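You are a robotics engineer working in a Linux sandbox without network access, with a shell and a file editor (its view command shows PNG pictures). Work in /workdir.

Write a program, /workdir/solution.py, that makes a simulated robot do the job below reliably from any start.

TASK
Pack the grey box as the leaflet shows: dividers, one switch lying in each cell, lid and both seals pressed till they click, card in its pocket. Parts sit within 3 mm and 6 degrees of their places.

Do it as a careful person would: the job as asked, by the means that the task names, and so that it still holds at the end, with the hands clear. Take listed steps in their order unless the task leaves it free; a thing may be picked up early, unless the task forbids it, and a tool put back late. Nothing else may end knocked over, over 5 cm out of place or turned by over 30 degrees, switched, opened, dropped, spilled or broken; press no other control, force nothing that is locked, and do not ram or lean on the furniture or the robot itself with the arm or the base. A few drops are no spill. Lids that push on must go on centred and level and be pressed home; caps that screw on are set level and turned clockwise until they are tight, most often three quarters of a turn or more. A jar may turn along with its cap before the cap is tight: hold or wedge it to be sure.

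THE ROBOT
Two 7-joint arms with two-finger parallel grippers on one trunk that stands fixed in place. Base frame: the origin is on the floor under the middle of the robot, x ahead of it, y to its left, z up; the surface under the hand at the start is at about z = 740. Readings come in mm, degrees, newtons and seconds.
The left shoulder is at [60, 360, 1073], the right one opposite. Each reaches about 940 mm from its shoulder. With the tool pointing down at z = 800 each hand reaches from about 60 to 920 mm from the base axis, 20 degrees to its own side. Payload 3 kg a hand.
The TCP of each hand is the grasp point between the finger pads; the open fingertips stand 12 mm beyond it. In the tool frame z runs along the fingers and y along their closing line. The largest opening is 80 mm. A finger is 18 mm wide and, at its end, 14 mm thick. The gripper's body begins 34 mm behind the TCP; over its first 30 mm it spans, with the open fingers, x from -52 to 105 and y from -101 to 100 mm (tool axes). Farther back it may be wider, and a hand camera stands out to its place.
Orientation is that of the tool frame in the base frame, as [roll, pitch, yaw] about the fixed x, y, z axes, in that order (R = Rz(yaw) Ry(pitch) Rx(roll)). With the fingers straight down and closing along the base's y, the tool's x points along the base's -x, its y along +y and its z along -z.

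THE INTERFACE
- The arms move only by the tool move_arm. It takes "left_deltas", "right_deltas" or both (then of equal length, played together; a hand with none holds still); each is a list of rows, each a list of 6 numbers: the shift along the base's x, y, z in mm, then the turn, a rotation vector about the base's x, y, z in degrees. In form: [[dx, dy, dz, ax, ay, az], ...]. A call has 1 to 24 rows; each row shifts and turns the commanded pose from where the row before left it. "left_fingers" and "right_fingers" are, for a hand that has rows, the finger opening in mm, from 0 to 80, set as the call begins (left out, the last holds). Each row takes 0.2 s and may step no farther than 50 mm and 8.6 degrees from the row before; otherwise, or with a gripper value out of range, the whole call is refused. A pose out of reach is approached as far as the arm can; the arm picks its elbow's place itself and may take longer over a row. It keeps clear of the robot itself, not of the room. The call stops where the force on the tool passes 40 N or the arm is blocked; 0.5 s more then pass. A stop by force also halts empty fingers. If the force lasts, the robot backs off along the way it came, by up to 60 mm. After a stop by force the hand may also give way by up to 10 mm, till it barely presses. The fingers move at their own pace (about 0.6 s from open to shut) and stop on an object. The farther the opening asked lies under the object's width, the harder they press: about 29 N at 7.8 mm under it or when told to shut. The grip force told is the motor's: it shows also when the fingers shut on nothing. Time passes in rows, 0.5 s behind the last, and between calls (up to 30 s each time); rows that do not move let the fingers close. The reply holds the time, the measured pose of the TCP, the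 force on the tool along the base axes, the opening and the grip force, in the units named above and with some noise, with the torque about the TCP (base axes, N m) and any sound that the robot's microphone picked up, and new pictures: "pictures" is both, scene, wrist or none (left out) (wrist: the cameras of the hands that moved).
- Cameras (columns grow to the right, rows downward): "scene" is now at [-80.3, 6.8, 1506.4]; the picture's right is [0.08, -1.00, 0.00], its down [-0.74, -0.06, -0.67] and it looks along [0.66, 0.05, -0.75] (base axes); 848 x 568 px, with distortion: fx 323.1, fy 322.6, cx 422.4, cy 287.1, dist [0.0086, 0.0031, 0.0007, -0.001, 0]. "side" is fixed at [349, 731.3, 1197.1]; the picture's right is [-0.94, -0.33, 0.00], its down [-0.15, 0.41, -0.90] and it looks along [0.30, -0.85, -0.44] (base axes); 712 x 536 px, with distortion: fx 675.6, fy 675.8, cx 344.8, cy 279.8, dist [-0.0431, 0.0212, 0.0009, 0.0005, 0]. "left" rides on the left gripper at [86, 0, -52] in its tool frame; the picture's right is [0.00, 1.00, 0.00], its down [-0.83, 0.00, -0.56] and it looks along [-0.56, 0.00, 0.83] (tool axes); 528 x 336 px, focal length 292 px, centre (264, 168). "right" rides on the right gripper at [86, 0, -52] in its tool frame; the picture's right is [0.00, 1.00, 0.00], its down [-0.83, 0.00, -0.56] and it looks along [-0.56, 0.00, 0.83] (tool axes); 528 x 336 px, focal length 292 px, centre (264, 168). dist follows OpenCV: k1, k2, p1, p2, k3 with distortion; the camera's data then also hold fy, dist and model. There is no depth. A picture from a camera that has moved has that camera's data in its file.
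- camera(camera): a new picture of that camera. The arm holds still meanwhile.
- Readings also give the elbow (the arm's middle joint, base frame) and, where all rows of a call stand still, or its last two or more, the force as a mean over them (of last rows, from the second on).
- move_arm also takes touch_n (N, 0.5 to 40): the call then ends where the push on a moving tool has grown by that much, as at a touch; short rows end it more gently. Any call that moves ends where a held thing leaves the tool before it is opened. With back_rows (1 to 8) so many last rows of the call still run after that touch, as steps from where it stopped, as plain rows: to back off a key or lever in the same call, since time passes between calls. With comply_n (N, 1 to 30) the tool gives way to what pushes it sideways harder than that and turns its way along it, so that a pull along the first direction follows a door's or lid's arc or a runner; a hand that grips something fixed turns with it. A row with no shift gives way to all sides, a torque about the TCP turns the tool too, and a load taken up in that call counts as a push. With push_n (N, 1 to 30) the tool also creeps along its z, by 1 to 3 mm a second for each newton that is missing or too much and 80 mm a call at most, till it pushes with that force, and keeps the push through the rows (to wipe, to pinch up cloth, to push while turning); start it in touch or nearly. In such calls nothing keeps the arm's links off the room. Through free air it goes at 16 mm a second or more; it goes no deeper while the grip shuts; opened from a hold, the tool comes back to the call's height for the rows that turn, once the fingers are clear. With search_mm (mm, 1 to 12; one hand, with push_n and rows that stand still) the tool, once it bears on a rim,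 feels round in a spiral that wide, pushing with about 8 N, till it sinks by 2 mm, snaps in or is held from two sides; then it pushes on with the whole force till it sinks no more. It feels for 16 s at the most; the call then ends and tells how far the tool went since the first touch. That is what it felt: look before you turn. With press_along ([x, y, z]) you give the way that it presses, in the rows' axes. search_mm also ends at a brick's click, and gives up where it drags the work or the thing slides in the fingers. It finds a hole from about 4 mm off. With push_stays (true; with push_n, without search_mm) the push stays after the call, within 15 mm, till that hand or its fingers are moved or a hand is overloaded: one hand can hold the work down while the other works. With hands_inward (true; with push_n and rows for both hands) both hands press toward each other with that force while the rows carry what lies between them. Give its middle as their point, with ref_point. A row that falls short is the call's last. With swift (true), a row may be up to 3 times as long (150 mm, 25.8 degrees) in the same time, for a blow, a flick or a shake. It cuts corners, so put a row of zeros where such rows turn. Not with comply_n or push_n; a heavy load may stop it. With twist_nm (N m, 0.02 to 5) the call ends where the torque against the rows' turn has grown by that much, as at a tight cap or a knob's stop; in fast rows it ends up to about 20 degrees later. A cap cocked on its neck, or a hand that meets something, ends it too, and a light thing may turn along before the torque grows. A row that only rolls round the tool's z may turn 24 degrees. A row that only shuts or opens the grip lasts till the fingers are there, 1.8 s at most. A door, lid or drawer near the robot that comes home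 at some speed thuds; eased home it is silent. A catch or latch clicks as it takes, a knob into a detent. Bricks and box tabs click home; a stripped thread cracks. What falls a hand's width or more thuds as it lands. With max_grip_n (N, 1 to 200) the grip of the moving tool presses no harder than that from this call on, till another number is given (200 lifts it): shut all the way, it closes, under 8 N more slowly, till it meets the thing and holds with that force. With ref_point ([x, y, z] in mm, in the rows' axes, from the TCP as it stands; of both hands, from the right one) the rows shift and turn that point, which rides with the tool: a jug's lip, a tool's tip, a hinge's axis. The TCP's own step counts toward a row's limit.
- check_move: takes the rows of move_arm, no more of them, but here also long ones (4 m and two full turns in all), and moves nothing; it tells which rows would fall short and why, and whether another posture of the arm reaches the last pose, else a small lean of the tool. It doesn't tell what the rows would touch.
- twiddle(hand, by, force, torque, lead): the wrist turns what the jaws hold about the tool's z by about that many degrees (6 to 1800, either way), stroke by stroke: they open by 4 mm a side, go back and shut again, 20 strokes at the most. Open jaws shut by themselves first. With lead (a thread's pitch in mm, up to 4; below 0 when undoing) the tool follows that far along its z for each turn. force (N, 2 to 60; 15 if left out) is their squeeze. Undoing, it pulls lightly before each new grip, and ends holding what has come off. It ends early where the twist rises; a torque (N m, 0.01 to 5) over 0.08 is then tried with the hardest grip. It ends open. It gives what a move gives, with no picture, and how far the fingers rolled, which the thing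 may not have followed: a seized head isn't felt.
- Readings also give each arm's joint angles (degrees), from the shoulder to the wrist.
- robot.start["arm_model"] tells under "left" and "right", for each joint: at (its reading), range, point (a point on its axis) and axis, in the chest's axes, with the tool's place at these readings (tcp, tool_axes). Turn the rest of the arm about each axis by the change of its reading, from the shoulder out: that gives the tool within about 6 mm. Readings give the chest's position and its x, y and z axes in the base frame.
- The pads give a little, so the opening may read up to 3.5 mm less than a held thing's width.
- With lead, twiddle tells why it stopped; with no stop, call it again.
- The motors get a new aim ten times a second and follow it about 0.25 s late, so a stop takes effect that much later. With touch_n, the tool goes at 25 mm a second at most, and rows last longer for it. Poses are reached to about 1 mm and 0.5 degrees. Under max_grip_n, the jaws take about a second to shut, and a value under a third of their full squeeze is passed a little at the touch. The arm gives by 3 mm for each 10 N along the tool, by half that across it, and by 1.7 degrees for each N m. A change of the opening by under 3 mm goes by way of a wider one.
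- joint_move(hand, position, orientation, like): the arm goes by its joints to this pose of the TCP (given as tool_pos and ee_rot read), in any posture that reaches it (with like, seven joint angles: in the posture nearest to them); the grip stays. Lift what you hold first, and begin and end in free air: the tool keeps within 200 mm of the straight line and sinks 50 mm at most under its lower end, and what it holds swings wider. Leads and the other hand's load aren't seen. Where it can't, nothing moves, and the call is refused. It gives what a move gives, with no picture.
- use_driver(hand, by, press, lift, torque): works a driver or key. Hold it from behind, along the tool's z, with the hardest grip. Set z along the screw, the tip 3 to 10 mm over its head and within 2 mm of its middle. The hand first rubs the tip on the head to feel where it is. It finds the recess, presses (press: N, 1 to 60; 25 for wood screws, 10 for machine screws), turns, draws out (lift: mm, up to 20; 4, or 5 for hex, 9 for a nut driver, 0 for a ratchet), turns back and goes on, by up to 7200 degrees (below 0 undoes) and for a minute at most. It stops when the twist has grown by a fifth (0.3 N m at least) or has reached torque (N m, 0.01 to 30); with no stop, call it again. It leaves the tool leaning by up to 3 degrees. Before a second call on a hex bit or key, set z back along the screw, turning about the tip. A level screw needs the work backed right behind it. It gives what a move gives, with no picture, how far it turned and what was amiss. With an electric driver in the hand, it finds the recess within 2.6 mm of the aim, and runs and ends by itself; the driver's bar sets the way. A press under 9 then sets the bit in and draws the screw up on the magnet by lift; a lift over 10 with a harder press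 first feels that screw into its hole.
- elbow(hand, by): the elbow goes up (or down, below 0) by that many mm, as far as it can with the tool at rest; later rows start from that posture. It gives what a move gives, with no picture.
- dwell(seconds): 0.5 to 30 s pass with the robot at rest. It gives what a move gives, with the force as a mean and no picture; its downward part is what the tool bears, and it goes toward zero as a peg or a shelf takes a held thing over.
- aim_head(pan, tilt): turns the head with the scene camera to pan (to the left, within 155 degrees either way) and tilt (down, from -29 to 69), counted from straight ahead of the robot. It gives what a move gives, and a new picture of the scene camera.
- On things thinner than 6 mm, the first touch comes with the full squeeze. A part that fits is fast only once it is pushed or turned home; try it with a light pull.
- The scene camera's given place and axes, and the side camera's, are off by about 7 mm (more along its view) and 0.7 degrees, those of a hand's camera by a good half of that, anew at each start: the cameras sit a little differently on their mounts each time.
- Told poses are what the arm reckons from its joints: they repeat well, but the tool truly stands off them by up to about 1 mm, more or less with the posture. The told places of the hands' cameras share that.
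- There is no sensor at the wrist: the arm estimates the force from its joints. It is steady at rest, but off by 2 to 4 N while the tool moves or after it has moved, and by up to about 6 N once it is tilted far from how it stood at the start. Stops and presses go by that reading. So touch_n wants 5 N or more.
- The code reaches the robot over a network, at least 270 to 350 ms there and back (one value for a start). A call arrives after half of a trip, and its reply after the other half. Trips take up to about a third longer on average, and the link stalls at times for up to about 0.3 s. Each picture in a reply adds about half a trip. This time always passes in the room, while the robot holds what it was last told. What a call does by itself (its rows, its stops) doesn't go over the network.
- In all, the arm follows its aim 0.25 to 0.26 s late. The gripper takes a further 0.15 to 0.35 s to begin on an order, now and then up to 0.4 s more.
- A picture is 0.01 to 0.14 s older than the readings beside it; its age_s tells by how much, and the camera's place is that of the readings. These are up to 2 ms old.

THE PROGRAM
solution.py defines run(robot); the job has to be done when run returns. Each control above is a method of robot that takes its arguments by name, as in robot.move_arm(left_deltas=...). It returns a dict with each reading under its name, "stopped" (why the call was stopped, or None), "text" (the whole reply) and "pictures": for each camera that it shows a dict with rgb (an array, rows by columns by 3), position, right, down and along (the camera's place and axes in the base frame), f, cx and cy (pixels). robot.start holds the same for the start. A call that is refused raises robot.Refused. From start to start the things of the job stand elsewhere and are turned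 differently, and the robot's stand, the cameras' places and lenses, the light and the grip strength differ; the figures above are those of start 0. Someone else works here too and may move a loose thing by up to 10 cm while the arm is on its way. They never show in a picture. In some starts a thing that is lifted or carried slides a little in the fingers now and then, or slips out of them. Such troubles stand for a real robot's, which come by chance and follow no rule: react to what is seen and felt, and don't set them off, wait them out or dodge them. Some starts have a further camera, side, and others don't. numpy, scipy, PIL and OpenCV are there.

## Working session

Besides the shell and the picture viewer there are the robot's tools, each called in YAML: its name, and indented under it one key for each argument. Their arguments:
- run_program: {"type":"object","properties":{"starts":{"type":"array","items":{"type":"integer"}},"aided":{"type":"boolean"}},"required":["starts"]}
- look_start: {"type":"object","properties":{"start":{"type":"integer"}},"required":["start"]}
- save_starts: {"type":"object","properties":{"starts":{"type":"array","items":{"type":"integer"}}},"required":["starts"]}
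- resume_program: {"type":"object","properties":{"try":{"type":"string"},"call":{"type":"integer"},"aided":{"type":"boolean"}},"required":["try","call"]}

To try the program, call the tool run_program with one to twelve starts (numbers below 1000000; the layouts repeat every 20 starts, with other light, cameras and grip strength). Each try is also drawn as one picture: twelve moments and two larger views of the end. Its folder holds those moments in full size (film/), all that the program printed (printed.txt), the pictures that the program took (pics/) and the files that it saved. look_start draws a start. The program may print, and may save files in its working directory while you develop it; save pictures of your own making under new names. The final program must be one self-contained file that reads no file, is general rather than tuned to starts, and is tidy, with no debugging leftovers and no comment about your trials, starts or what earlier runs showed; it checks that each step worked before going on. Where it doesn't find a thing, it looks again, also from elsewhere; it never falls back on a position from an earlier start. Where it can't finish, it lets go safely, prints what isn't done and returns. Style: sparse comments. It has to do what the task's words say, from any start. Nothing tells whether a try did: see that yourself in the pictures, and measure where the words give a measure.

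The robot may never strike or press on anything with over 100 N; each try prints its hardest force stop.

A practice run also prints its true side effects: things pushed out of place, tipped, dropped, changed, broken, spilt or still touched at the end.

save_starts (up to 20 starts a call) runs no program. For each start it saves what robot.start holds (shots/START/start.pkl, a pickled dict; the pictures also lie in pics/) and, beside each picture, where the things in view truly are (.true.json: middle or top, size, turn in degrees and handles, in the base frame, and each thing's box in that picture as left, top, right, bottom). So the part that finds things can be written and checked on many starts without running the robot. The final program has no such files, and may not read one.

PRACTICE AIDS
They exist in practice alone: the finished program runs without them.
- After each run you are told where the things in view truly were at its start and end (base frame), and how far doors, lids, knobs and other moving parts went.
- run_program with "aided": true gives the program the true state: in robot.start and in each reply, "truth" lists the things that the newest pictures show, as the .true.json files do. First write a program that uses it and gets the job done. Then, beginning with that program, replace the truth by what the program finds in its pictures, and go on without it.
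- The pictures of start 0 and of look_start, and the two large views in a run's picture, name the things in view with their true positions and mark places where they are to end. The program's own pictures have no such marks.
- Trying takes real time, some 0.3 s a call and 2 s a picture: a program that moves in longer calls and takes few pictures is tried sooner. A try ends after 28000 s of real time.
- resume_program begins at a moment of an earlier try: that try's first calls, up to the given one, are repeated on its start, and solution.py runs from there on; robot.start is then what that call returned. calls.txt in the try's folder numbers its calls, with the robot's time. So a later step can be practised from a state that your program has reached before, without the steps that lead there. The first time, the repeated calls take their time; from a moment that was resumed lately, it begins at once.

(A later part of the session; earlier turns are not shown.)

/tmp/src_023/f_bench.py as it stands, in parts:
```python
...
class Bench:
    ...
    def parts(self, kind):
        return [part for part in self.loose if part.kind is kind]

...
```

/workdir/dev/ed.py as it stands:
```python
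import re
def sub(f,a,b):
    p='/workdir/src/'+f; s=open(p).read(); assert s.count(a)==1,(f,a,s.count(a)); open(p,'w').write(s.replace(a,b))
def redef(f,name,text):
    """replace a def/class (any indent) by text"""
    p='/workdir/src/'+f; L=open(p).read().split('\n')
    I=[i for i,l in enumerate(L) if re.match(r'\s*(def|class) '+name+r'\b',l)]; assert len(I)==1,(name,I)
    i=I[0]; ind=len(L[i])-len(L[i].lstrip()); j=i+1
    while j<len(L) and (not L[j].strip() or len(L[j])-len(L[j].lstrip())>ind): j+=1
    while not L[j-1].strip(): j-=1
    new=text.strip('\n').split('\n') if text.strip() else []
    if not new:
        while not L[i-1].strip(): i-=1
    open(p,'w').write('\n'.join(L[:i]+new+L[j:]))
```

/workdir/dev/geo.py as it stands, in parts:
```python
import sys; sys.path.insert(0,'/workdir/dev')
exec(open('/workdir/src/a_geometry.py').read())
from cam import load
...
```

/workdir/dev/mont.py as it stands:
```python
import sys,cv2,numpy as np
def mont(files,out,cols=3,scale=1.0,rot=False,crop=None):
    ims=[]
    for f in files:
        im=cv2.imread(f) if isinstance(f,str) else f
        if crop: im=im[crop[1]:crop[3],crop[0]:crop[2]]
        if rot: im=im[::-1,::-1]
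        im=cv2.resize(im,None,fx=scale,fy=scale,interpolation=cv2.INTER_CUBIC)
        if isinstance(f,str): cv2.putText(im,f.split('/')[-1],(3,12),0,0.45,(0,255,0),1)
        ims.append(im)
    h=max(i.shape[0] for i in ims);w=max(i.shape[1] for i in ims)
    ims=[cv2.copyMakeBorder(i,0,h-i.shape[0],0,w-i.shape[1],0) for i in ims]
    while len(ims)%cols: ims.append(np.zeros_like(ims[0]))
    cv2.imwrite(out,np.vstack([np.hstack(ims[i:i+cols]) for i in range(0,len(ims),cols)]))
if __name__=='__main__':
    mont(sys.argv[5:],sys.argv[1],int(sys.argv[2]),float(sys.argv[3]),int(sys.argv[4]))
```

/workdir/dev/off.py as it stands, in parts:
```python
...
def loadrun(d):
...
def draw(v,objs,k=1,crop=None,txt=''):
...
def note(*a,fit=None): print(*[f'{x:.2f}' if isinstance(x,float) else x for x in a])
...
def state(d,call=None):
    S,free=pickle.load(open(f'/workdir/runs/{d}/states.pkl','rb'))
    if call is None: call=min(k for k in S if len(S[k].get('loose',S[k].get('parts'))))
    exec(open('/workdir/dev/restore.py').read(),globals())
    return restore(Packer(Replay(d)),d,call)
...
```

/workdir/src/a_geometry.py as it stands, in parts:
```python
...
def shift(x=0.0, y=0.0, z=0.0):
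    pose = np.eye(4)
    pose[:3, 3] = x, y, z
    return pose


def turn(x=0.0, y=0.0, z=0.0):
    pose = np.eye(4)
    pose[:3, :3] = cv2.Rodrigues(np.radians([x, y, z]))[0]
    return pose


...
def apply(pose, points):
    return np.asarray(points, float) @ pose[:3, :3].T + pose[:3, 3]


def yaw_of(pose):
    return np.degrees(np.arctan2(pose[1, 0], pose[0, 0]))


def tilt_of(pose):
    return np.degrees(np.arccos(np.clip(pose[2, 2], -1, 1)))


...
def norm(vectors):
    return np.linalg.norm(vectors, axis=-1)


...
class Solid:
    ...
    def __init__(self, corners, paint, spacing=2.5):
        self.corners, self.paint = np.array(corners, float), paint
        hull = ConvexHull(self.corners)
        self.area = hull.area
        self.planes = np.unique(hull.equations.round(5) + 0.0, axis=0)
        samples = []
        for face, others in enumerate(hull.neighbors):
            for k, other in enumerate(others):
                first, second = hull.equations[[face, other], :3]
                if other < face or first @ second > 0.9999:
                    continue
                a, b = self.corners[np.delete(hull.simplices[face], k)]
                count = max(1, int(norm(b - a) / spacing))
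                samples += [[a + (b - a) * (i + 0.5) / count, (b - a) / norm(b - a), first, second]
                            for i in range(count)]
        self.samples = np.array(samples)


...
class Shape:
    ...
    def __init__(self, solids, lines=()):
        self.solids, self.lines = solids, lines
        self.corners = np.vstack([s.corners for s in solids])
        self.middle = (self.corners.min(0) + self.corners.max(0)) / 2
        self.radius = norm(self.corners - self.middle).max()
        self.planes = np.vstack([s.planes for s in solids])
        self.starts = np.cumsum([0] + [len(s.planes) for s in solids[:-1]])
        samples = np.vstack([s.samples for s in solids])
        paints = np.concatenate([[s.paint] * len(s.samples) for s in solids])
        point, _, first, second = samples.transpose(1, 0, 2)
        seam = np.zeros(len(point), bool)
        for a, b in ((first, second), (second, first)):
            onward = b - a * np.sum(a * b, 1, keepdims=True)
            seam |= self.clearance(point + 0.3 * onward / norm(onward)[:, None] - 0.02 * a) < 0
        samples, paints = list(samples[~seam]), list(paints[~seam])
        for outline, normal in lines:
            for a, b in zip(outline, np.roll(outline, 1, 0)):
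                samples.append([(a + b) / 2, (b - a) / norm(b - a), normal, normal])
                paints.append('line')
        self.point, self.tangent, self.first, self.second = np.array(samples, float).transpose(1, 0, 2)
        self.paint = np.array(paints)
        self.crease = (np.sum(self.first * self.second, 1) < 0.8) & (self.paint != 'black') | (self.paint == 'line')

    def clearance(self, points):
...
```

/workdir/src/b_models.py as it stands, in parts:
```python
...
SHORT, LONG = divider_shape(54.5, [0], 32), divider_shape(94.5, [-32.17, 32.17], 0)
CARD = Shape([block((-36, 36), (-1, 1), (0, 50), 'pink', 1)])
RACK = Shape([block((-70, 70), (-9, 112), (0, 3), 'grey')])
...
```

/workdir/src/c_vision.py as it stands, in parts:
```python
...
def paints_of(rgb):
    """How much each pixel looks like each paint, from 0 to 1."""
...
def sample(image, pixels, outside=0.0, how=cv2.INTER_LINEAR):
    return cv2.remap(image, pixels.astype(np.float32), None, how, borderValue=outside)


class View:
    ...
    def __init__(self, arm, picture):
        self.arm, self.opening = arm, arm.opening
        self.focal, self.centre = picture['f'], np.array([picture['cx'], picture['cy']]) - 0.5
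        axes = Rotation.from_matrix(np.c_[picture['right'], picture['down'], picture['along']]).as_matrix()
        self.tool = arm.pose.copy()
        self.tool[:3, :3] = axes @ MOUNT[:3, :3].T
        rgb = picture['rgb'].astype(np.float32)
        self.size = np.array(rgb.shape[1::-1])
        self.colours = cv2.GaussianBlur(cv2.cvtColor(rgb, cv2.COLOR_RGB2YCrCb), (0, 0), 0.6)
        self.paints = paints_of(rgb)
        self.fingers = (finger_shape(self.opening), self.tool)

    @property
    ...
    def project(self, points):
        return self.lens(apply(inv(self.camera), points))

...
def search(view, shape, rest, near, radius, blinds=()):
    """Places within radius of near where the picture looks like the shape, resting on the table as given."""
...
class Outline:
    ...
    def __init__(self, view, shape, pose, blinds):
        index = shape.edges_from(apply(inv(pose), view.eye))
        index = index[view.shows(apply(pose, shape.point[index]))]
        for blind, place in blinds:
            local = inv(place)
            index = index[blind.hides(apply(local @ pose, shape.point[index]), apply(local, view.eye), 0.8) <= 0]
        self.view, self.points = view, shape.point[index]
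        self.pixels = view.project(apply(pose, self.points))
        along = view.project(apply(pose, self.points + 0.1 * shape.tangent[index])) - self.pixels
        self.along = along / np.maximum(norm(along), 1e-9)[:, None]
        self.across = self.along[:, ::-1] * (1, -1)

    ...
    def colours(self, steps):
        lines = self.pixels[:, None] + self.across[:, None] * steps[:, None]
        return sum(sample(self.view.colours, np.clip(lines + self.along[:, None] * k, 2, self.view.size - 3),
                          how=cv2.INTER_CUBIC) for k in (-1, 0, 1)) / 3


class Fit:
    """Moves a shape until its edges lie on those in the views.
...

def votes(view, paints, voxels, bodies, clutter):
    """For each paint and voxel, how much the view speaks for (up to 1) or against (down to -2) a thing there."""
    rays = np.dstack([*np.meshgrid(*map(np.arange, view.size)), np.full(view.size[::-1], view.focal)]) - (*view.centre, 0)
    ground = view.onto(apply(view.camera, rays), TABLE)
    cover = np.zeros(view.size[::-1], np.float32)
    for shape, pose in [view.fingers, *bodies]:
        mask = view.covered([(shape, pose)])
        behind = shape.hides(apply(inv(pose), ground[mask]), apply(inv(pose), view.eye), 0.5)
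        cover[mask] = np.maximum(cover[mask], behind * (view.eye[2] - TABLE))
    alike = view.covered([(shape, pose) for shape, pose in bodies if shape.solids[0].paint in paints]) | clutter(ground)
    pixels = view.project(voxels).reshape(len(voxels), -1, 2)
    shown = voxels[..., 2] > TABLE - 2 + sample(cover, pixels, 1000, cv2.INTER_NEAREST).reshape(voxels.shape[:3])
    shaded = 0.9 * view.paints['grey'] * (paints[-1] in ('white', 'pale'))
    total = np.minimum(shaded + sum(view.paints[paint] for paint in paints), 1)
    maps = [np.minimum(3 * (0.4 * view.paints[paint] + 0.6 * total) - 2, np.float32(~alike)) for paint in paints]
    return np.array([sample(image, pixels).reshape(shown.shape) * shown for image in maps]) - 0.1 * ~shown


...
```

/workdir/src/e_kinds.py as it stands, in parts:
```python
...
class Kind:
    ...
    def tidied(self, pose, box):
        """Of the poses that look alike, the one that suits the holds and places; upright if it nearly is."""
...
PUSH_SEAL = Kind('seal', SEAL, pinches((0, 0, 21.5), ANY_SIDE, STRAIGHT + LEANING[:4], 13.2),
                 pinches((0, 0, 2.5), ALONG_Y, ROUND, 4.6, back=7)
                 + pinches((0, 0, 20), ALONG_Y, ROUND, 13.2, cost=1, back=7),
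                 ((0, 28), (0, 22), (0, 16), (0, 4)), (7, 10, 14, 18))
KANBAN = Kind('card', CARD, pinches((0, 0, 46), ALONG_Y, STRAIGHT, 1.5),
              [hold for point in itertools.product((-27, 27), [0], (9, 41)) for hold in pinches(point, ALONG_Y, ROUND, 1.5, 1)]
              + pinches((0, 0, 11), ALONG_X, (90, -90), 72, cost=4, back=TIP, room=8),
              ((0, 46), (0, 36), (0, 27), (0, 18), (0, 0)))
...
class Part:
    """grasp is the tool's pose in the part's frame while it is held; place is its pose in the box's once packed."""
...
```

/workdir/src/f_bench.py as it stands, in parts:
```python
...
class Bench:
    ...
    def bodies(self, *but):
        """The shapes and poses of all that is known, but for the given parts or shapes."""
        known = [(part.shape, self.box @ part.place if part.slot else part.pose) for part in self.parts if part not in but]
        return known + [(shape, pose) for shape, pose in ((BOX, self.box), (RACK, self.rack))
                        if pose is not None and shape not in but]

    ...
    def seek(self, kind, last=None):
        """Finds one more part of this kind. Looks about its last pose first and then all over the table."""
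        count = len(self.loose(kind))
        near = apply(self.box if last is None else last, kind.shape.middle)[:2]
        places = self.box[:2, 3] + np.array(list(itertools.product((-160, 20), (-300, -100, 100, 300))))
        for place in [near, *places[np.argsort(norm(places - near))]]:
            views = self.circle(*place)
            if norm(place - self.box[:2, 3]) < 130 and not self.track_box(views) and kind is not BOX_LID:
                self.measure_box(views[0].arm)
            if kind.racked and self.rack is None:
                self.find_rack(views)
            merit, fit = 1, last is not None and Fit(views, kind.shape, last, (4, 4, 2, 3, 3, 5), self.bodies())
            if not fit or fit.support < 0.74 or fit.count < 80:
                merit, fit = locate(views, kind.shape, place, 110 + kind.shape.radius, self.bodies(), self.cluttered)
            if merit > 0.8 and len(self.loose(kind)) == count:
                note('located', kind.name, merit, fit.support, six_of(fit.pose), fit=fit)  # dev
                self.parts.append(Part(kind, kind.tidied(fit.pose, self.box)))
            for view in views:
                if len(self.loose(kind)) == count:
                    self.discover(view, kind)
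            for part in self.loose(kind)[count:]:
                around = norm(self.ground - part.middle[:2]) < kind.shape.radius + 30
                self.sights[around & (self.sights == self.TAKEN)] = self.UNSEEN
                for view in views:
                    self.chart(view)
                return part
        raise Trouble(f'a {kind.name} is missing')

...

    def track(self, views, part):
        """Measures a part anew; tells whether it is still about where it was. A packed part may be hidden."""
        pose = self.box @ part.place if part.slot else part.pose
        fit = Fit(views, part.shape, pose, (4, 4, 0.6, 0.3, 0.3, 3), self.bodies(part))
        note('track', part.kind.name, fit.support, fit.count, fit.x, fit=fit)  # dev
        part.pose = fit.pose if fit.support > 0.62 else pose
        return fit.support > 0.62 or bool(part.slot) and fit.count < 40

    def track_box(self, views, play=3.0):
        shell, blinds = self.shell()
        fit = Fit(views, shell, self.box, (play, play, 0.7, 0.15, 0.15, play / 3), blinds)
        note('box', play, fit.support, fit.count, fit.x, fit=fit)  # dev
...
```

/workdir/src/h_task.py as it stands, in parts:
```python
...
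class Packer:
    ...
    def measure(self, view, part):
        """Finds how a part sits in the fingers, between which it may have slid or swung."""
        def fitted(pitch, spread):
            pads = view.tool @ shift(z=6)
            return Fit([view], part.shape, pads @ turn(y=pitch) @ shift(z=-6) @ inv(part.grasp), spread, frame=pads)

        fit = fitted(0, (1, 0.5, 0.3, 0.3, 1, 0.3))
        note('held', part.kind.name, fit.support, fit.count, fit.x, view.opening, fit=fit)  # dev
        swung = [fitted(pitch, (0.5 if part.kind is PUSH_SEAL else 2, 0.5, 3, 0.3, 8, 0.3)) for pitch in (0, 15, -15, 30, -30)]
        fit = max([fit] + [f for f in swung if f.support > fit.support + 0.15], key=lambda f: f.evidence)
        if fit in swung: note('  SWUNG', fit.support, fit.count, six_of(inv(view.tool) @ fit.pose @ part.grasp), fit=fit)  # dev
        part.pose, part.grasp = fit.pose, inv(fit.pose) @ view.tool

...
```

View /workdir/pics/a.png

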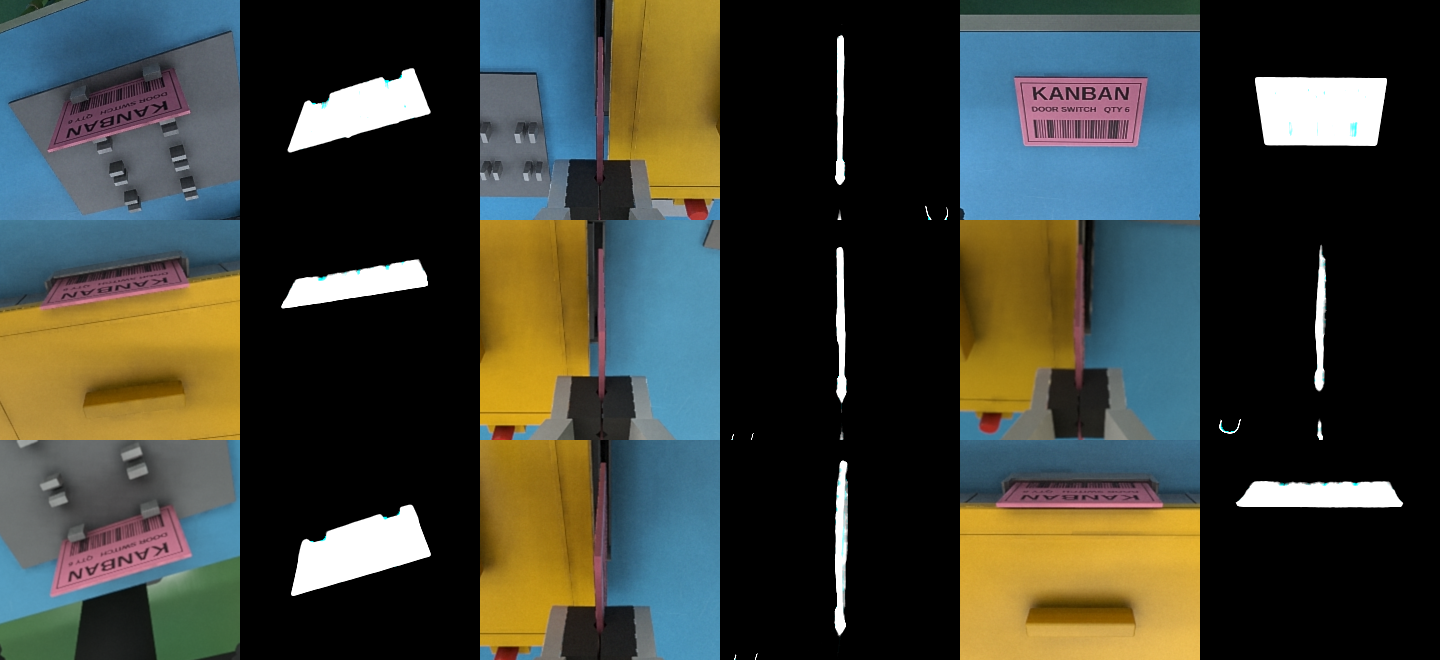

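```bash
cd /workdir/dev; python3 - <<'E'
from ed import *
sub('a_geometry.py',"count = max(1, int(norm(b - a) / spacing))","count = max(1, int(norm((b - a) / spacing)))")
sub('a_geometry.py',"""        self.crease = (np.sum(self.first * self.second, 1) < 0.8) & (self.paint != 'black') | (self.paint == 'line')
""","""        sharp = np.sum(self.first * self.second, 1) < 0.8
        self.crease = sharp & ~np.isin(self.paint, ('black', 'pink')) | (self.paint == 'line')
""")
sub('b_models.py',"(0, 50), 'pink', 1)])","(0, 50), 'pink', (1, 0.15, 1))])")
sub('c_vision.py',"""        self.paints = paints_of(rgb)
""","""        self.paints = paints_of(rgb)
        self.unprinted = np.dstack([cv2.morphologyEx(40 * self.paints['pink'], cv2.MORPH_CLOSE, np.ones((9, 9)))] * 3)
""")
sub('c_vision.py',"""        self.view, self.points = view, shape.point[index]
""","""        self.view, self.points = view, shape.point[index]
        self.image = view.unprinted if shape is CARD else view.colours
""")
sub('c_vision.py',"sum(sample(self.view.colours, np.clip","sum(sample(self.image, np.clip")
sub('c_vision.py',"""def votes(""",'''def right_way_up(views, pose):
    """The card's pose with the barcode, which looks the same all along its height, near the foot."""
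    def roughness(way):
        pixels = [view.project(apply(way, band)) for view in views]
        return sum(sample(view.colours, seen)[..., 0].std(1).mean() for view, seen in zip(views, pixels))

    band = np.array([[(x, 0, z) for z in np.arange(9, 18)] for x in np.arange(-26, 27)])
    return min(pose, pose @ shift(z=50) @ turn(y=180), key=roughness)


def votes(''')
sub('f_bench.py',"""                self.parts.append(Part(kind, kind.tidied(fit.pose, self.box)))
""","""                pose = right_way_up(views, fit.pose) if kind is KANBAN and 20 < tilt_of(fit.pose) < 160 else fit.pose
                self.parts.append(Part(kind, kind.tidied(pose, self.box)))
""")
redef('f_bench.py','track','''
    def track(self, views, part):
        """Measures a part anew; tells whether it is still about where it was. A packed part may be hidden."""
        pose = self.box @ part.place if part.slot else part.pose
        play, lean = 0.5 if part.slot and part.kind.racked else 4, 3 if part.kind is KANBAN else 0.3
        frame = shift(*apply(pose, part.shape.middle * (1, 1, 0))) @ turn(z=yaw_of(pose))
        fit = Fit(views, part.shape, pose, (play, play, 0.6, lean, 0.3, 0.75 * play), self.bodies(part), frame)
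        note('track', part.kind.name, fit.support, fit.count, fit.x, fit=fit)  # dev
        part.pose = fit.pose if fit.support > 0.62 else pose
        return fit.support > 0.62 or bool(part.slot) and fit.count < 40
''')
sub('h_task.py',"""        fit = fitted(0, (1, 0.5, 0.3, 0.3, 1, 0.3))
""","""        slide = {PUSH_SEAL: 0.4, KANBAN: 4}.get(part.kind, 1)
        fit = fitted(0, (slide, 0.5, 0.3, 0.3, 1, 0.3))
""")
sub('h_task.py',"(0.5 if part.kind is PUSH_SEAL else 2, 0.5, 3, 0.3, 8, 0.3)","(1.5 * slide, 0.5, 3, 0.3, 8, 0.3)")
E
cat > trk.py <<'E'
# trk.py regex runs... : re-run track / measure and compare with truth
from off import *
import off,re
for d in sys.argv[2:]:
    LOG,FITS,arms,V,idx=loadrun(d)
    for l in open(f'/workdir/runs/{d}/notes.txt'):
        if re.search(sys.argv[1],l):
            c=int(l.split()[0]); P=state(d,c-1); v=V[c]; a=[x for x in P.arms if x.side==v.arm.side][0]; v.arm.mount=a.mount; b=P.bench
            print(d[-7:],c,end=' ')
            if 'held' in l: part=a.load; P.measure(v,part)
            else:
                was=[f for f in FITS if f[0]==c and 'track' in f[4]][0][2]; b.box=state(d,c).bench.box
                part=min([p for p in b.parts if p.kind.name in l],key=lambda p:norm(((b.box@p.place if p.slot else p.pose)-was)[:3,3])); b.track([v],part)
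            T=[t for t in LOG[c][2].get('truth',[]) if part.kind.name in t['name']]
            if T:
                t=min(T,key=lambda t:norm(t['centre']-part.middle)); print('        err',(part.pose[:3,:3].T@(part.middle-t['centre'])).round(1),'tilt',round(tilt_of(part.pose),1),t['tilt'],'packed'*bool(part.slot), right_way_up([v],part.pose) is part.pose if part.kind is KANBAN else '')
E
python3 trk.py 'track card|held card' 033_start0 033_start15 033_start16 033_start18 2>&1 | paste - - | cut -c1-200; python3 trk.py 'track long' 033_start0 033_start15 033_start18 | paste - - | cut -c1-200
```

```text
_start0 344 track card 1.00 195 [-0.04  1.67 -0.75  4.03 -0.16  0.25]	        err [-1.1 -0.2 -0.8] tilt 4.0 3  True
_start0 351 held card 0.78 161 [ 0.06 -0.28 -0.03  0.4   0.13  0.1 ] 0.80	        err [-0.8  0.7 -0.3] tilt 0.5 0  True
_start0 360 track card 0.88 148 [ 0.07  0.01 -0.87 -3.37  0.08  0.07]	        err [-1.3 -0.4 -0.7] tilt 3.4 3 packed True
_start0 362 track card 1.00 122 [ 0.43 -3.79 -1.49 -4.54 -0.18  0.21]	        err [-0.7 -0.8 -0.9] tilt 4.8 3  True
_start0 369 held card 0.75 161 [-0.08 -0.27 -0.03  0.37  0.12  0.08] 0.80	        err [-0.7  0.8  0.3] tilt 0.3 0  True
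_start0 378 track card 0.89 148 [ 0.06  0.03 -0.95 -3.42  0.04  0.06]	        err [-1.3 -0.7 -0.8] tilt 3.4 3 packed True
_start0 380 track card 1.00 120 [ 2.04 -2.88 -0.82 -3.1  -0.09  0.12]	        err [-0.9 -0.5 -0.9] tilt 3.1 3  True
_start0 387 held card 0.72 167 [-0.3  -0.13 -0.04 -0.13  0.07 -0.14] 0.80	        err [-0.6  0.3 -0.2] tilt 0.3 0  True
_start0 396 track card 0.93 150 [0.08 0.   0.53 0.98 0.12 0.02]	        err [-1.5 -0.3  0.9] tilt 1.0 3 packed True
start15 548 track card 1.00 194 [ 0.29  2.16 -0.93  4.16 -0.17 -0.07]	        err [-0.3 -0.6 -0.9] tilt 4.2 3  True
start15 555 held card 0.67 183 [ 9.54 -0.26 -0.03 -0.09  0.2  -0.21] 0.80	  SWUNG 0.92 197 [ 15.99  -0.25  -2.78  -0.1  -18.44  -0.23]
        err [5.3 0.  6.9] tilt 18.4 0  True	start15 564 track card 0.96 158 [ 0.36 -0.65 -0.47 -1.64  0.19  0.22]
        err [-0.5 -1.6 -0.3] tilt 1.7 0 packed True	start16 462 track card 1.00 196 [ 0.14  2.14 -0.5   4.27 -0.26 -0.02]
        err [ 0.2 -0.6 -0.5] tilt 4.3 3  True	start16 469 held card 0.60 179 [ 6.08  0.36  0.02 -0.1   0.    0.24] 0.80
        err [ 7.  -0.2 -1.2] tilt 0.3 0  True	start16 478 track card 0.98 160 [-0.31 -0.1  -0.6  -1.09 -0.05  0.02]
        err [-0.4 -1.2 -0.4] tilt 1.1 0 packed True	start18 375 track card 0.99 196 [-0.04  2.13 -0.2   4.05 -0.12 -0.28]
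        err [-0.3 -0.  -0.3] tilt 4.0 3  True	start18 382 held card 0.69 167 [ 1.47  0.17  0.03  0.06 -0.04  0.03] 0.70
  SWUNG 0.94 193 [ 14.14   0.14   2.48  -0.15 -27.14   0.02]	        err [-7.   0.2  3.6] tilt 27.1 0  True
start18 389 held card 0.72 175 [ 4.07  0.16  0.03 -0.04 -0.17 -0.02] 0.70	  SWUNG 0.99 193 [ 13.62   0.06   0.53  -0.17 -23.44  -0.09]
        err [-6.4  0.1  6.9] tilt 23.4 2  True	start18 396 held card 0.73 171 [ 3.42  0.    0.03  0.   -0.04 -0.06] 0.70
  SWUNG 0.95 191 [ 13.17  -0.05   1.32  -0.07 -22.64   0.02]	        err [-5.8  0.1  6.6] tilt 22.5 2  True
start18 403 held card 0.64 175 [ 4.7   0.22  0.01 -0.2   0.03  0.26] 0.70	  SWUNG 0.91 189 [ 13.05   0.15  -1.54  -0.24 -20.82   0.38]
        err [-5.6  0.4  8.1] tilt 20.7 2  True	start18 410 held card 0.84 159 [-3.26  0.2  -0.04 -0.25 -0.11  0.19] 0.70
        err [-1.4 -0.2  2.6] tilt 0.3 2  True	start18 417 held card 0.66 171 [ 3.72  0.14  0.   -0.29  0.15  0.29] 0.70
        err [-7.1  0.1  2.7] tilt 0.3 2  True	start18 425 held card 0.59 155 [-3.54 -0.16  0.02  0.32 -0.13 -0.17] 0.70
  SWUNG 0.91 125 [-18.52   0.06  -0.46   0.12 -25.09   0.04]	        err [26.6 -0.1 -6.4] tilt 25.8 2  False
start18 437 track card 1.00 270 [-0.16  1.2  -0.06 -2.06  0.05 -0.2 ]	        err [0.  1.7 1.2] tilt 91.9 90  False
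start18 445 held card 1.00 131 [-0.84  0.04 -0.31 -0.15  0.16  0.1 ] 71.50	        err [0.6 0.2 1.2] tilt 46.8 134  False
_start0 61 track long divider 0.97 387 [ 0.09  0.43  0.34 -0.2   0.01  0.12]	        err [-0.8  0.4  0.3] tilt 0.2 0  
_start0 80 track long divider 0.99 256 [-0.01  0.14  0.21  0.03  0.02 -0.06]	        err [-1.5  0.1  0.5] tilt 0.0 0 packed 
_start0 82 track long divider 0.90 298 [ 0.22  0.2  -0.04 -0.06 -0.08  0.17]	        err [1.3 0.4 0.4] tilt 0.1 0  
_start0 101 track long divider 1.00 256 [-0.    0.16  0.2   0.04  0.02 -0.03]	        err [-1.2  0.   0.5] tilt 0.0 0 packed 
_start0 103 track long divider 0.91 301 [ 0.86  0.38  0.1  -0.06 -0.02  0.14]	        err [2.2 0.5 0.4] tilt 0.0 0  
_start0 122 track long divider 1.00 256 [-0.01  0.17  0.21  0.03  0.02 -0.05]	        err [-1.2 -0.4  0.5] tilt 0.0 0 packed 
start15 61 track long divider 0.98 385 [ 0.26  0.74  0.04 -0.29 -0.07 -0.05]	        err [-0.5 -0.1  0. ] tilt 0.3 0  
start15 80 track long divider 1.00 256 [ 0.01  0.19  0.26  0.05  0.02 -0.04]	        err [-0.2 -0.7  0.5] tilt 0.1 0 packed 
start15 83 track long divider 0.93 286 [ 0.19  0.36  0.16  0.06  0.   -0.39]	        err [ 2.5 -0.3  0.5] tilt 0.1 0  
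start15 102 track long divider 1.00 256 [ 0.    0.15  0.23  0.05  0.02 -0.06]	        err [-0.7 -0.2  0.6] tilt 0.1 0 packed 
start15 105 track long divider 0.96 280 [-0.53 -0.1   0.2  -0.06 -0.01  0.42]	        err [-4.  -0.2  0.7] tilt 0.0 0  
start15 162 track long divider 0.90 468 [-0.01  0.87 -0.6  -0.64 -0.03 -0.85]	        err [-0.3  0.8  2.2] tilt 1.3 0  
start15 225 track long divider 0.29 468 [ 1.45 -2.18  0.05  0.    0.04 -0.64]	        err [  1.7 -13.8  19.3] tilt 0.9 88  
start15 232 track long divider 0.95 376 [ 0.35 -0.34  0.56 -0.01  0.13 -0.35]	        err [ 0.3 -0.5  0.3] tilt 86.6 88  
start15 260 track long divider 0.97 468 [ 1.52 -0.52  0.56 -0.52  0.05  0.12]	        err [-0.5 -0.5 -0.1] tilt 0.6 0  
start15 279 track long divider 0.99 256 [-0.   -0.03  0.07  0.08 -0.01  0.02]	        err [-0.6 -0.3  0.2] tilt 0.1 0 packed 
start15 282 track long divider 0.93 289 [ 0.01  0.22  0.18  0.05  0.02 -0.38]	        err [ 2.4 -0.2  0.4] tilt 0.1 0  
start15 301 track long divider 1.00 256 [ 0.    0.06  0.12  0.06  0.03 -0.07]	        err [-0.4  0.2  0.6] tilt 0.1 0 packed 
start18 65 track long divider 0.99 394 [ 0.07  0.07  0.23 -0.21 -0.02 -0.02]	        err [-0.2 -0.2  0.2] tilt 0.2 0  
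start18 84 track long divider 1.00 256 [ 0.    0.09  0.09  0.03  0.03 -0.08]	        err [-0.4  0.1  0.3] tilt 0.0 0 packed 
start18 86 track long divider 0.95 280 [ 0.1   0.17  0.09 -0.04  0.01  0.05]	        err [-3.3  0.3  0.3] tilt 0.0 0  
start18 105 track long divider 1.00 256 [ 0.    0.12  0.11  0.02  0.02 -0.06]	        err [0.2 0.4 0.4] tilt 0.0 0 packed 
start18 107 track long divider 0.95 280 [-0.15 -0.2   0.09 -0.03  0.    0.08]	        err [-2.9  0.3  0.4] tilt 0.0 0  
start18 134 track long divider 0.99 468 [ 0.3  -0.47 -0.77 -0.61 -0.21 -0.04]	        err [ 0.6 -0.   0.4] tilt 0.7 0  
start18 153 track long divider 1.00 256 [-0.02  0.03  0.09  0.05 -0.02  0.06]	        err [-0.8  0.2  0.1] tilt 0.1 0 packed 
```

```bash
cd /workdir/dev; python3 - <<'E'
from ed import *
sub('c_vision.py',"""        self.unprinted = np.dstack([cv2.morphologyEx(40 * self.paints['pink'], cv2.MORPH_CLOSE, np.ones((9, 9)))] * 3)
""","""        pinkness = cv2.GaussianBlur(rgb @ np.float32([0.5, -1, 0.5]), (0, 0), 0.8).clip(0)
        self.unprinted = np.dstack([cv2.morphologyEx(pinkness, cv2.MORPH_CLOSE, np.ones((9, 9)))] * 3)
""")
E
sed -i "s/print(d\[-7:\],c,end=' ')/print('#',d[-7:],c,end=' ')/" trk.py
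python3 trk.py 'track card|held card' 033_start0 033_start15 033_start16 033_start18 031_start13 2>&1 | tr -d '\n' | tr '#' '\n' | tr -s ' '| cut -c1-200
```

```text
 _start0 344 track card 1.00 196 [-0.06 1.38 -0.06 3.33 0.06 0.04] err [-1. -0.1 -0.1] tilt 3.3 3 True
 _start0 351 held card 1.00 163 [-0.5 -0.1 0.04 -0.01 -0.06 -0.01] 0.80 err [-1.4 0.3 -0.4] tilt 0.1 0 True
 _start0 360 track card 0.98 164 [ 0.4 0.5 -0.96 -3.29 0.2 0.15] err [-0.9 0. -0.8] tilt 3.3 3 packed True
 _start0 362 track card 1.00 122 [ 0.52 -2.06 -0.72 -2.83 -0.1 0.19] err [-0.5 0.1 -0. ] tilt 3.1 3 True
 _start0 369 held card 1.00 163 [-0.63 -0.08 0.04 -0.04 -0.08 -0.05] 0.80 err [-1.3 0.5 0.3] tilt 0.2 0 True
 _start0 378 track card 0.98 164 [ 0.4 0.5 -0.77 -3.27 0.16 0.12] err [-1. -0.4 -0.6] tilt 3.3 3 packed True
 _start0 380 track card 1.00 122 [ 2.12 -2.09 -0.01 -2.47 -0. 0.13] err [-0.8 -0. -0.1] tilt 2.5 3 True
 _start0 387 held card 1.00 165 [-0.86 -0.08 0.04 -0.04 -0.1 -0.04] 0.80 err [-1.2 0.3 -0.3] tilt 0.2 0 True
 _start0 396 track card 0.99 163 [ 0.55 0.86 -0.07 2.05 -0.02 0.01] err [-1.1 0.1 0.2] tilt 2.1 3 packed True
 start15 548 track card 1.00 196 [ 0.27 1.74 -0.02 3.18 0.05 -0.26] err [-0.2 -0.5 -0. ] tilt 3.2 3 True
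 start15 555 held card 0.83 173 [ 4.04 -0.17 0.01 0. 0.09 -0.11] 0.80 SWUNG 1.00 177 [ 6.52 -0.18 -1.78 -0.04 -8.45 -0.13] err [1.9 0. 3. ] tilt 8.4 0 True
 start15 564 track card 1.00 162 [ 0.48 0.43 -0.25 -0.53 0.03 0.03] err [-0.5 -1. -0. ] tilt 0.5 0 packed True
 start16 462 track card 1.00 196 [ 0.06 1.44 -0. 3.17 -0.05 -0.22] err [ 0.2 -0.8 0. ] tilt 3.2 3 True
 start16 469 held card 1.00 165 [-1.29 0.03 0.04 0.1 -0.92 0.11] 0.80 err [-0.7 0.2 -1.3] tilt 0.9 0 True
 start16 478 track card 1.00 163 [-0.3 0.58 -0.38 -0.52 -0.08 0.07] err [-0.4 -0.8 -0.2] tilt 0.5 0 packed True
 start18 375 track card 1.00 196 [-0.11 1.75 -0.15 3.82 -0.05 -0.2 ] err [-0.3 -0.3 -0.2] tilt 3.8 3 True
 start18 382 held card 1.00 153 [-6.33 0.07 0.02 -0.03 -0.34 0.07] 0.70 err [ 0.3 0. -0.7] tilt 0.4 0 True
 start18 389 held card 0.99 157 [-4.76 0.13 0.08 -0.31 -0.25 0.12] 0.70 err [-1. 0.2 2.1] tilt 0.5 2 True
 start18 396 held card 0.98 157 [-3.99 -0.04 0.06 0.02 -0.17 -0.04] 0.70 err [-1.1 0.1 2.8] tilt 0.1 2 True
 start18 403 held card 0.99 157 [-4.02 0.13 0.05 -0.08 -0.22 0.05] 0.70 err [-0.6 0.4 2. ] tilt 0.3 2 True
 start18 410 held card 0.99 157 [-3.75 0.05 0.05 -0.05 -0.16 0.08] 0.70 err [-0.9 -0.4 2.5] tilt 0.1 2 True
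 start18 417 held card 0.99 157 [-3.18 -0.02 0.05 -0.08 -0.13 0.11] 0.70 err [-0.1 -0.2 2.6] tilt 0.1 2 True
 start18 425 held card 0.99 157 [-2.8 -0.01 0.09 -0.03 -0.19 0.1 ] 0.70 err [-0.3 0.1 2. ] tilt 1.0 2 True
 start18 437 track card 1.00 270 [-0.08 0.55 0.93 -1.56 -0.02 0.03] err [0. 0.5 0.6] tilt 91.4 90 False
 start18 445 held card 1.00 135 [-0.23 0.04 -0.21 0.03 -0. 0.05] 71.50 err [0.6 0.3 0.6] tilt 46.6 134 False
 start13 506 track card 1.00 198 [-0.46 1.74 0.32 3.29 0.02 -0.41] err [ 0. -0.5 0.3] tilt 3.3 3 True
 start13 513 held card 0.87 166 [ 1.7 -1.28 -0.01 0.19 0.13 -0.32] 0.70 err [1.5 0.2 0.4] tilt 0.6 1 True
 start13 519 held card 0.45 162 [-0.93 -0.1 -0. 0.43 0.08 0.14] 0.70 err [-0.2 -1.5 0.3] tilt 0.8 0 True
 start13 525 held card 0.40 163 [-0.52 0.05 -0. 0.3 0.12 0.21] 0.70 err [-0.8 -2. 0.8] tilt 0.5 1 True
 start13 531 held card 0.35 162 [-0.15 0.1 0. 0.48 0.12 0.19] 0.70 err [ 0.2 -2.3 0.4] tilt 0.6 1 True
 start13 537 held card 0.41 163 [-0.27 -0.13 -0. 0.03 -0. -0.23] 0.70 err [-0.5 -2.4 0.9] tilt 0.5 1 True
 start13 543 held card 0.37 163 [-0.62 0.02 -0. 0.33 0.1 0.2 ] 0.70 err [ 0.1 -1.6 0.7] tilt 0.5 1 True
 start13 550 held card 0.20 163 [-0.63 -0.23 -0. 0.05 -0. -0.56] 0.70 SWUNG 0.43 183 [-1.03 0.17 0.87 0.35 20.4 -0.07] err [ 7.8 -2.2 -1.6] tilt 20.3 1 True
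 start13 562 track card 0.95 270 [ 0.18 0.52 0.26 -0.44 -0.05 0.69] err [-0.5 -0.1 0.4] tilt 90.5 90 True
 start13 570 held card 0.94 223 [-0.69 -0.14 0.24 0.33 0.81 -0.23] 70.70 err [ 0.4 -0.5 0.9] tilt 47.4 47 True
 start13 580 held card 0.85 171 [ 3.64 -0.5 0.01 0.42 0.4 -0.34] 0.70 err [4.1 0. 1.6] tilt 0.9 1 True
 start13 589 track card 0.94 201 [ 0.09 0.5 -0.05 -3.7 0. 0.31] err [ 0.5 -0.4 0.5] tilt 3.7 2 packed True
 start13 592 track card 1.00 148 [ 2.05 1.9 -0.74 -3.89 0.2 0.29] err [ 0.2 -0.3 -0.3] tilt 3.8 2 True
 start13 599 held card 1.00 160 [-1.12 -0.52 -0.03 -0.16 -0.01 -0.54] 0.70 err [ 1.1 0.1 -0.8] tilt 0.4 0 True
 start13 608 track card 0.97 201 [-0.07 0.52 -0.07 -1.08 -0.01 -0.14] err [-0.2 -0.2 0.6] tilt 1.1 0 packed False
```

```bash
cd /workdir/dev; cat > t.py <<'E'
from off import *
ims=[]
for d,c in (('033_start15',555),('031_start13',580),('033_start0',351)):
    LOG,FITS,arms,V,idx=loadrun(d); v=V[c]; F=[f for f in FITS if f[0]==c and f[1]=='CARD']; v.arm.mount=F[0][3]
    ims+=[draw(v,[(CARD,F[0][2])],3,(224,80,304,300)),cv2.resize(np.uint8(v.unprinted[80:300,224:304]*3),None,fx=3,fy=3)]
mont(ims,'/workdir/pics/a.png',6)
E
python3 t.py
```

```text
(no output)
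```

View /workdir/pics/a.png

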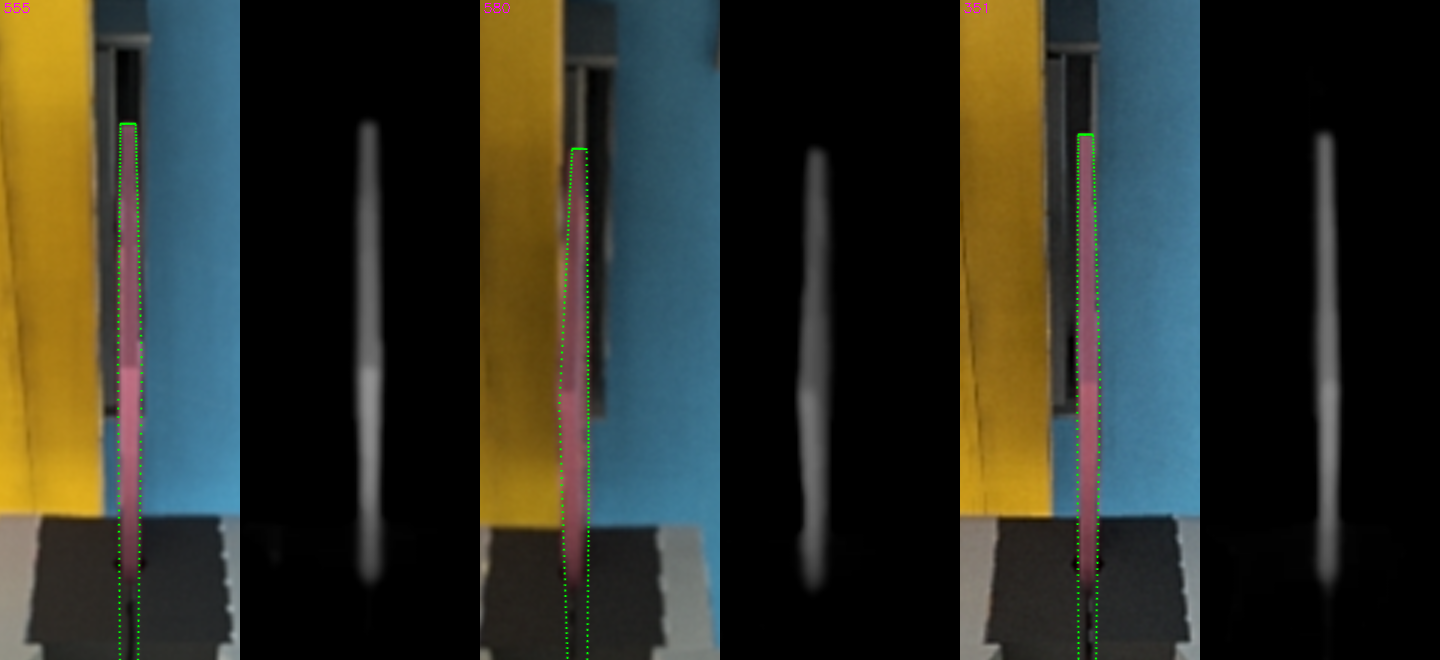

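```bash
cd /workdir/dev; python3 - <<'E'
from ed import *
sub('b_models.py',"(1, 0.15, 1)","(1.5, 0.08, 1.5)")
sub('h_task.py',"KANBAN: 4}","KANBAN: 2.5}")
E
python3 trk.py 'track card|held card' 033_start0 033_start15 033_start16 033_start18 2>&1 | tr -d '\n' | tr '#' '\n' | tr -s ' '| cut -c1-200
```

```text
 _start0 344 track card 1.00 162 [-0.06 1.36 -0.06 3.31 0.05 0.02] err [-1. -0.1 -0.1] tilt 3.3 3 True
 _start0 351 held card 1.00 123 [-0.49 -0.1 0.03 -0.01 -0.09 -0.02] 0.80 err [-1.4 0.3 -0.4] tilt 0.1 0 True
 _start0 360 track card 0.99 141 [ 0.43 0.4 -1.04 -3.44 0.21 0.15] err [-0.9 0. -0.8] tilt 3.4 3 packed True
 _start0 362 track card 1.00 114 [ 0.5 -1.67 -0.75 -2.38 -0.1 0.21] err [-0.6 0.3 -0. ] tilt 2.6 3 True
 _start0 369 held card 1.00 125 [-0.62 -0.08 0.03 -0.03 -0.1 -0.04] 0.80 err [-1.3 0.5 0.3] tilt 0.2 0 True
 _start0 378 track card 0.98 141 [ 0.41 0.33 -0.77 -3.48 0.17 0.13] err [-0.9 -0.4 -0.6] tilt 3.5 3 packed True
 _start0 380 track card 1.00 114 [ 2.11 -1.68 0.07 -2.06 0.01 0.12] err [-0.8 0.2 -0. ] tilt 2.1 3 True
 _start0 387 held card 1.00 125 [-0.84 -0.08 0.03 -0.04 -0.14 -0.04] 0.80 err [-1.2 0.3 -0.3] tilt 0.2 0 True
 _start0 396 track card 0.99 141 [ 0.5 0.78 0.18 2.03 -0.03 -0.01] err [-1.2 -0. 0.5] tilt 2.0 3 packed True
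 start15 548 track card 1.00 162 [ 0.28 1.77 -0.07 3.26 0.01 -0.25] err [-0.2 -0.6 -0.1] tilt 3.3 3 True
 start15 555 held card 1.00 125 [-0.03 -0.18 -0.03 -0.02 -0.27 -0.05] 0.80 err [-0.4 0.1 0.6] tilt 0.2 0 True
 start15 564 track card 1.00 141 [ 0.48 0.42 -0.17 -0.52 0.05 0.04] err [-0.5 -1. 0. ] tilt 0.5 0 packed True
 start16 462 track card 1.00 163 [ 0.04 1.44 -0.06 3.22 -0.1 -0.18] err [ 0.2 -0.8 -0.1] tilt 3.2 3 True
 start16 469 held card 1.00 126 [-1.31 0.04 0.03 0.11 -0.9 0.1 ] 0.80 err [-0.7 0.2 -1.3] tilt 0.9 0 True
 start16 478 track card 1.00 142 [-0.3 0.61 -0.21 -0.43 -0.09 0.06] err [-0.4 -0.8 0. ] tilt 0.4 0 packed True
 start18 375 track card 1.00 162 [-0.12 1.73 -0.08 3.86 -0.04 -0.16] err [-0.3 -0.3 -0.1] tilt 3.9 3 True
 start18 382 held card 0.74 121 [-3.16 0.08 0.04 -0.04 -0.33 0.06] 0.70 SWUNG 1.00 123 [-0.93 0.1 0.68 -0.01 -9.4 0.04] err [-0.9 0.1 -0.8] tilt 9.4 0 True
 start18 389 held card 0.98 121 [-4.65 0.13 0.04 -0.3 -0.43 0.12] 0.70 err [-1. 0.2 2.2] tilt 0.6 2 True
 start18 396 held card 0.98 121 [-3.88 -0.04 0.03 0.02 -0.33 -0.04] 0.70 err [-1.2 0.1 2.8] tilt 0.2 2 True
 start18 403 held card 0.99 121 [-3.92 0.13 0.02 -0.08 -0.38 0.05] 0.70 err [-0.7 0.4 2. ] tilt 0.4 2 True
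 start18 410 held card 0.99 121 [-3.66 0.06 0.03 -0.06 -0.31 0.08] 0.70 err [-0.9 -0.4 2.6] tilt 0.3 2 True
 start18 417 held card 0.99 121 [-3.09 -0.02 0.02 -0.08 -0.27 0.1 ] 0.70 err [-0.1 -0.2 2.6] tilt 0.2 2 True
 start18 425 held card 0.98 121 [-2.71 -0.01 0.07 -0.03 -0.3 0.09] 0.70 err [-0.3 0.1 2. ] tilt 1.1 2 True
 start18 437 track card 1.00 212 [-0.08 0.62 0.82 -1.51 -0.01 0.03] err [0. 0.6 0.6] tilt 91.4 90 False
 start18 445 held card 1.00 121 [-0.18 0.05 -0.23 0.04 0.12 0.06] 71.50 err [0.6 0.3 0.6] tilt 46.7 134 False
```

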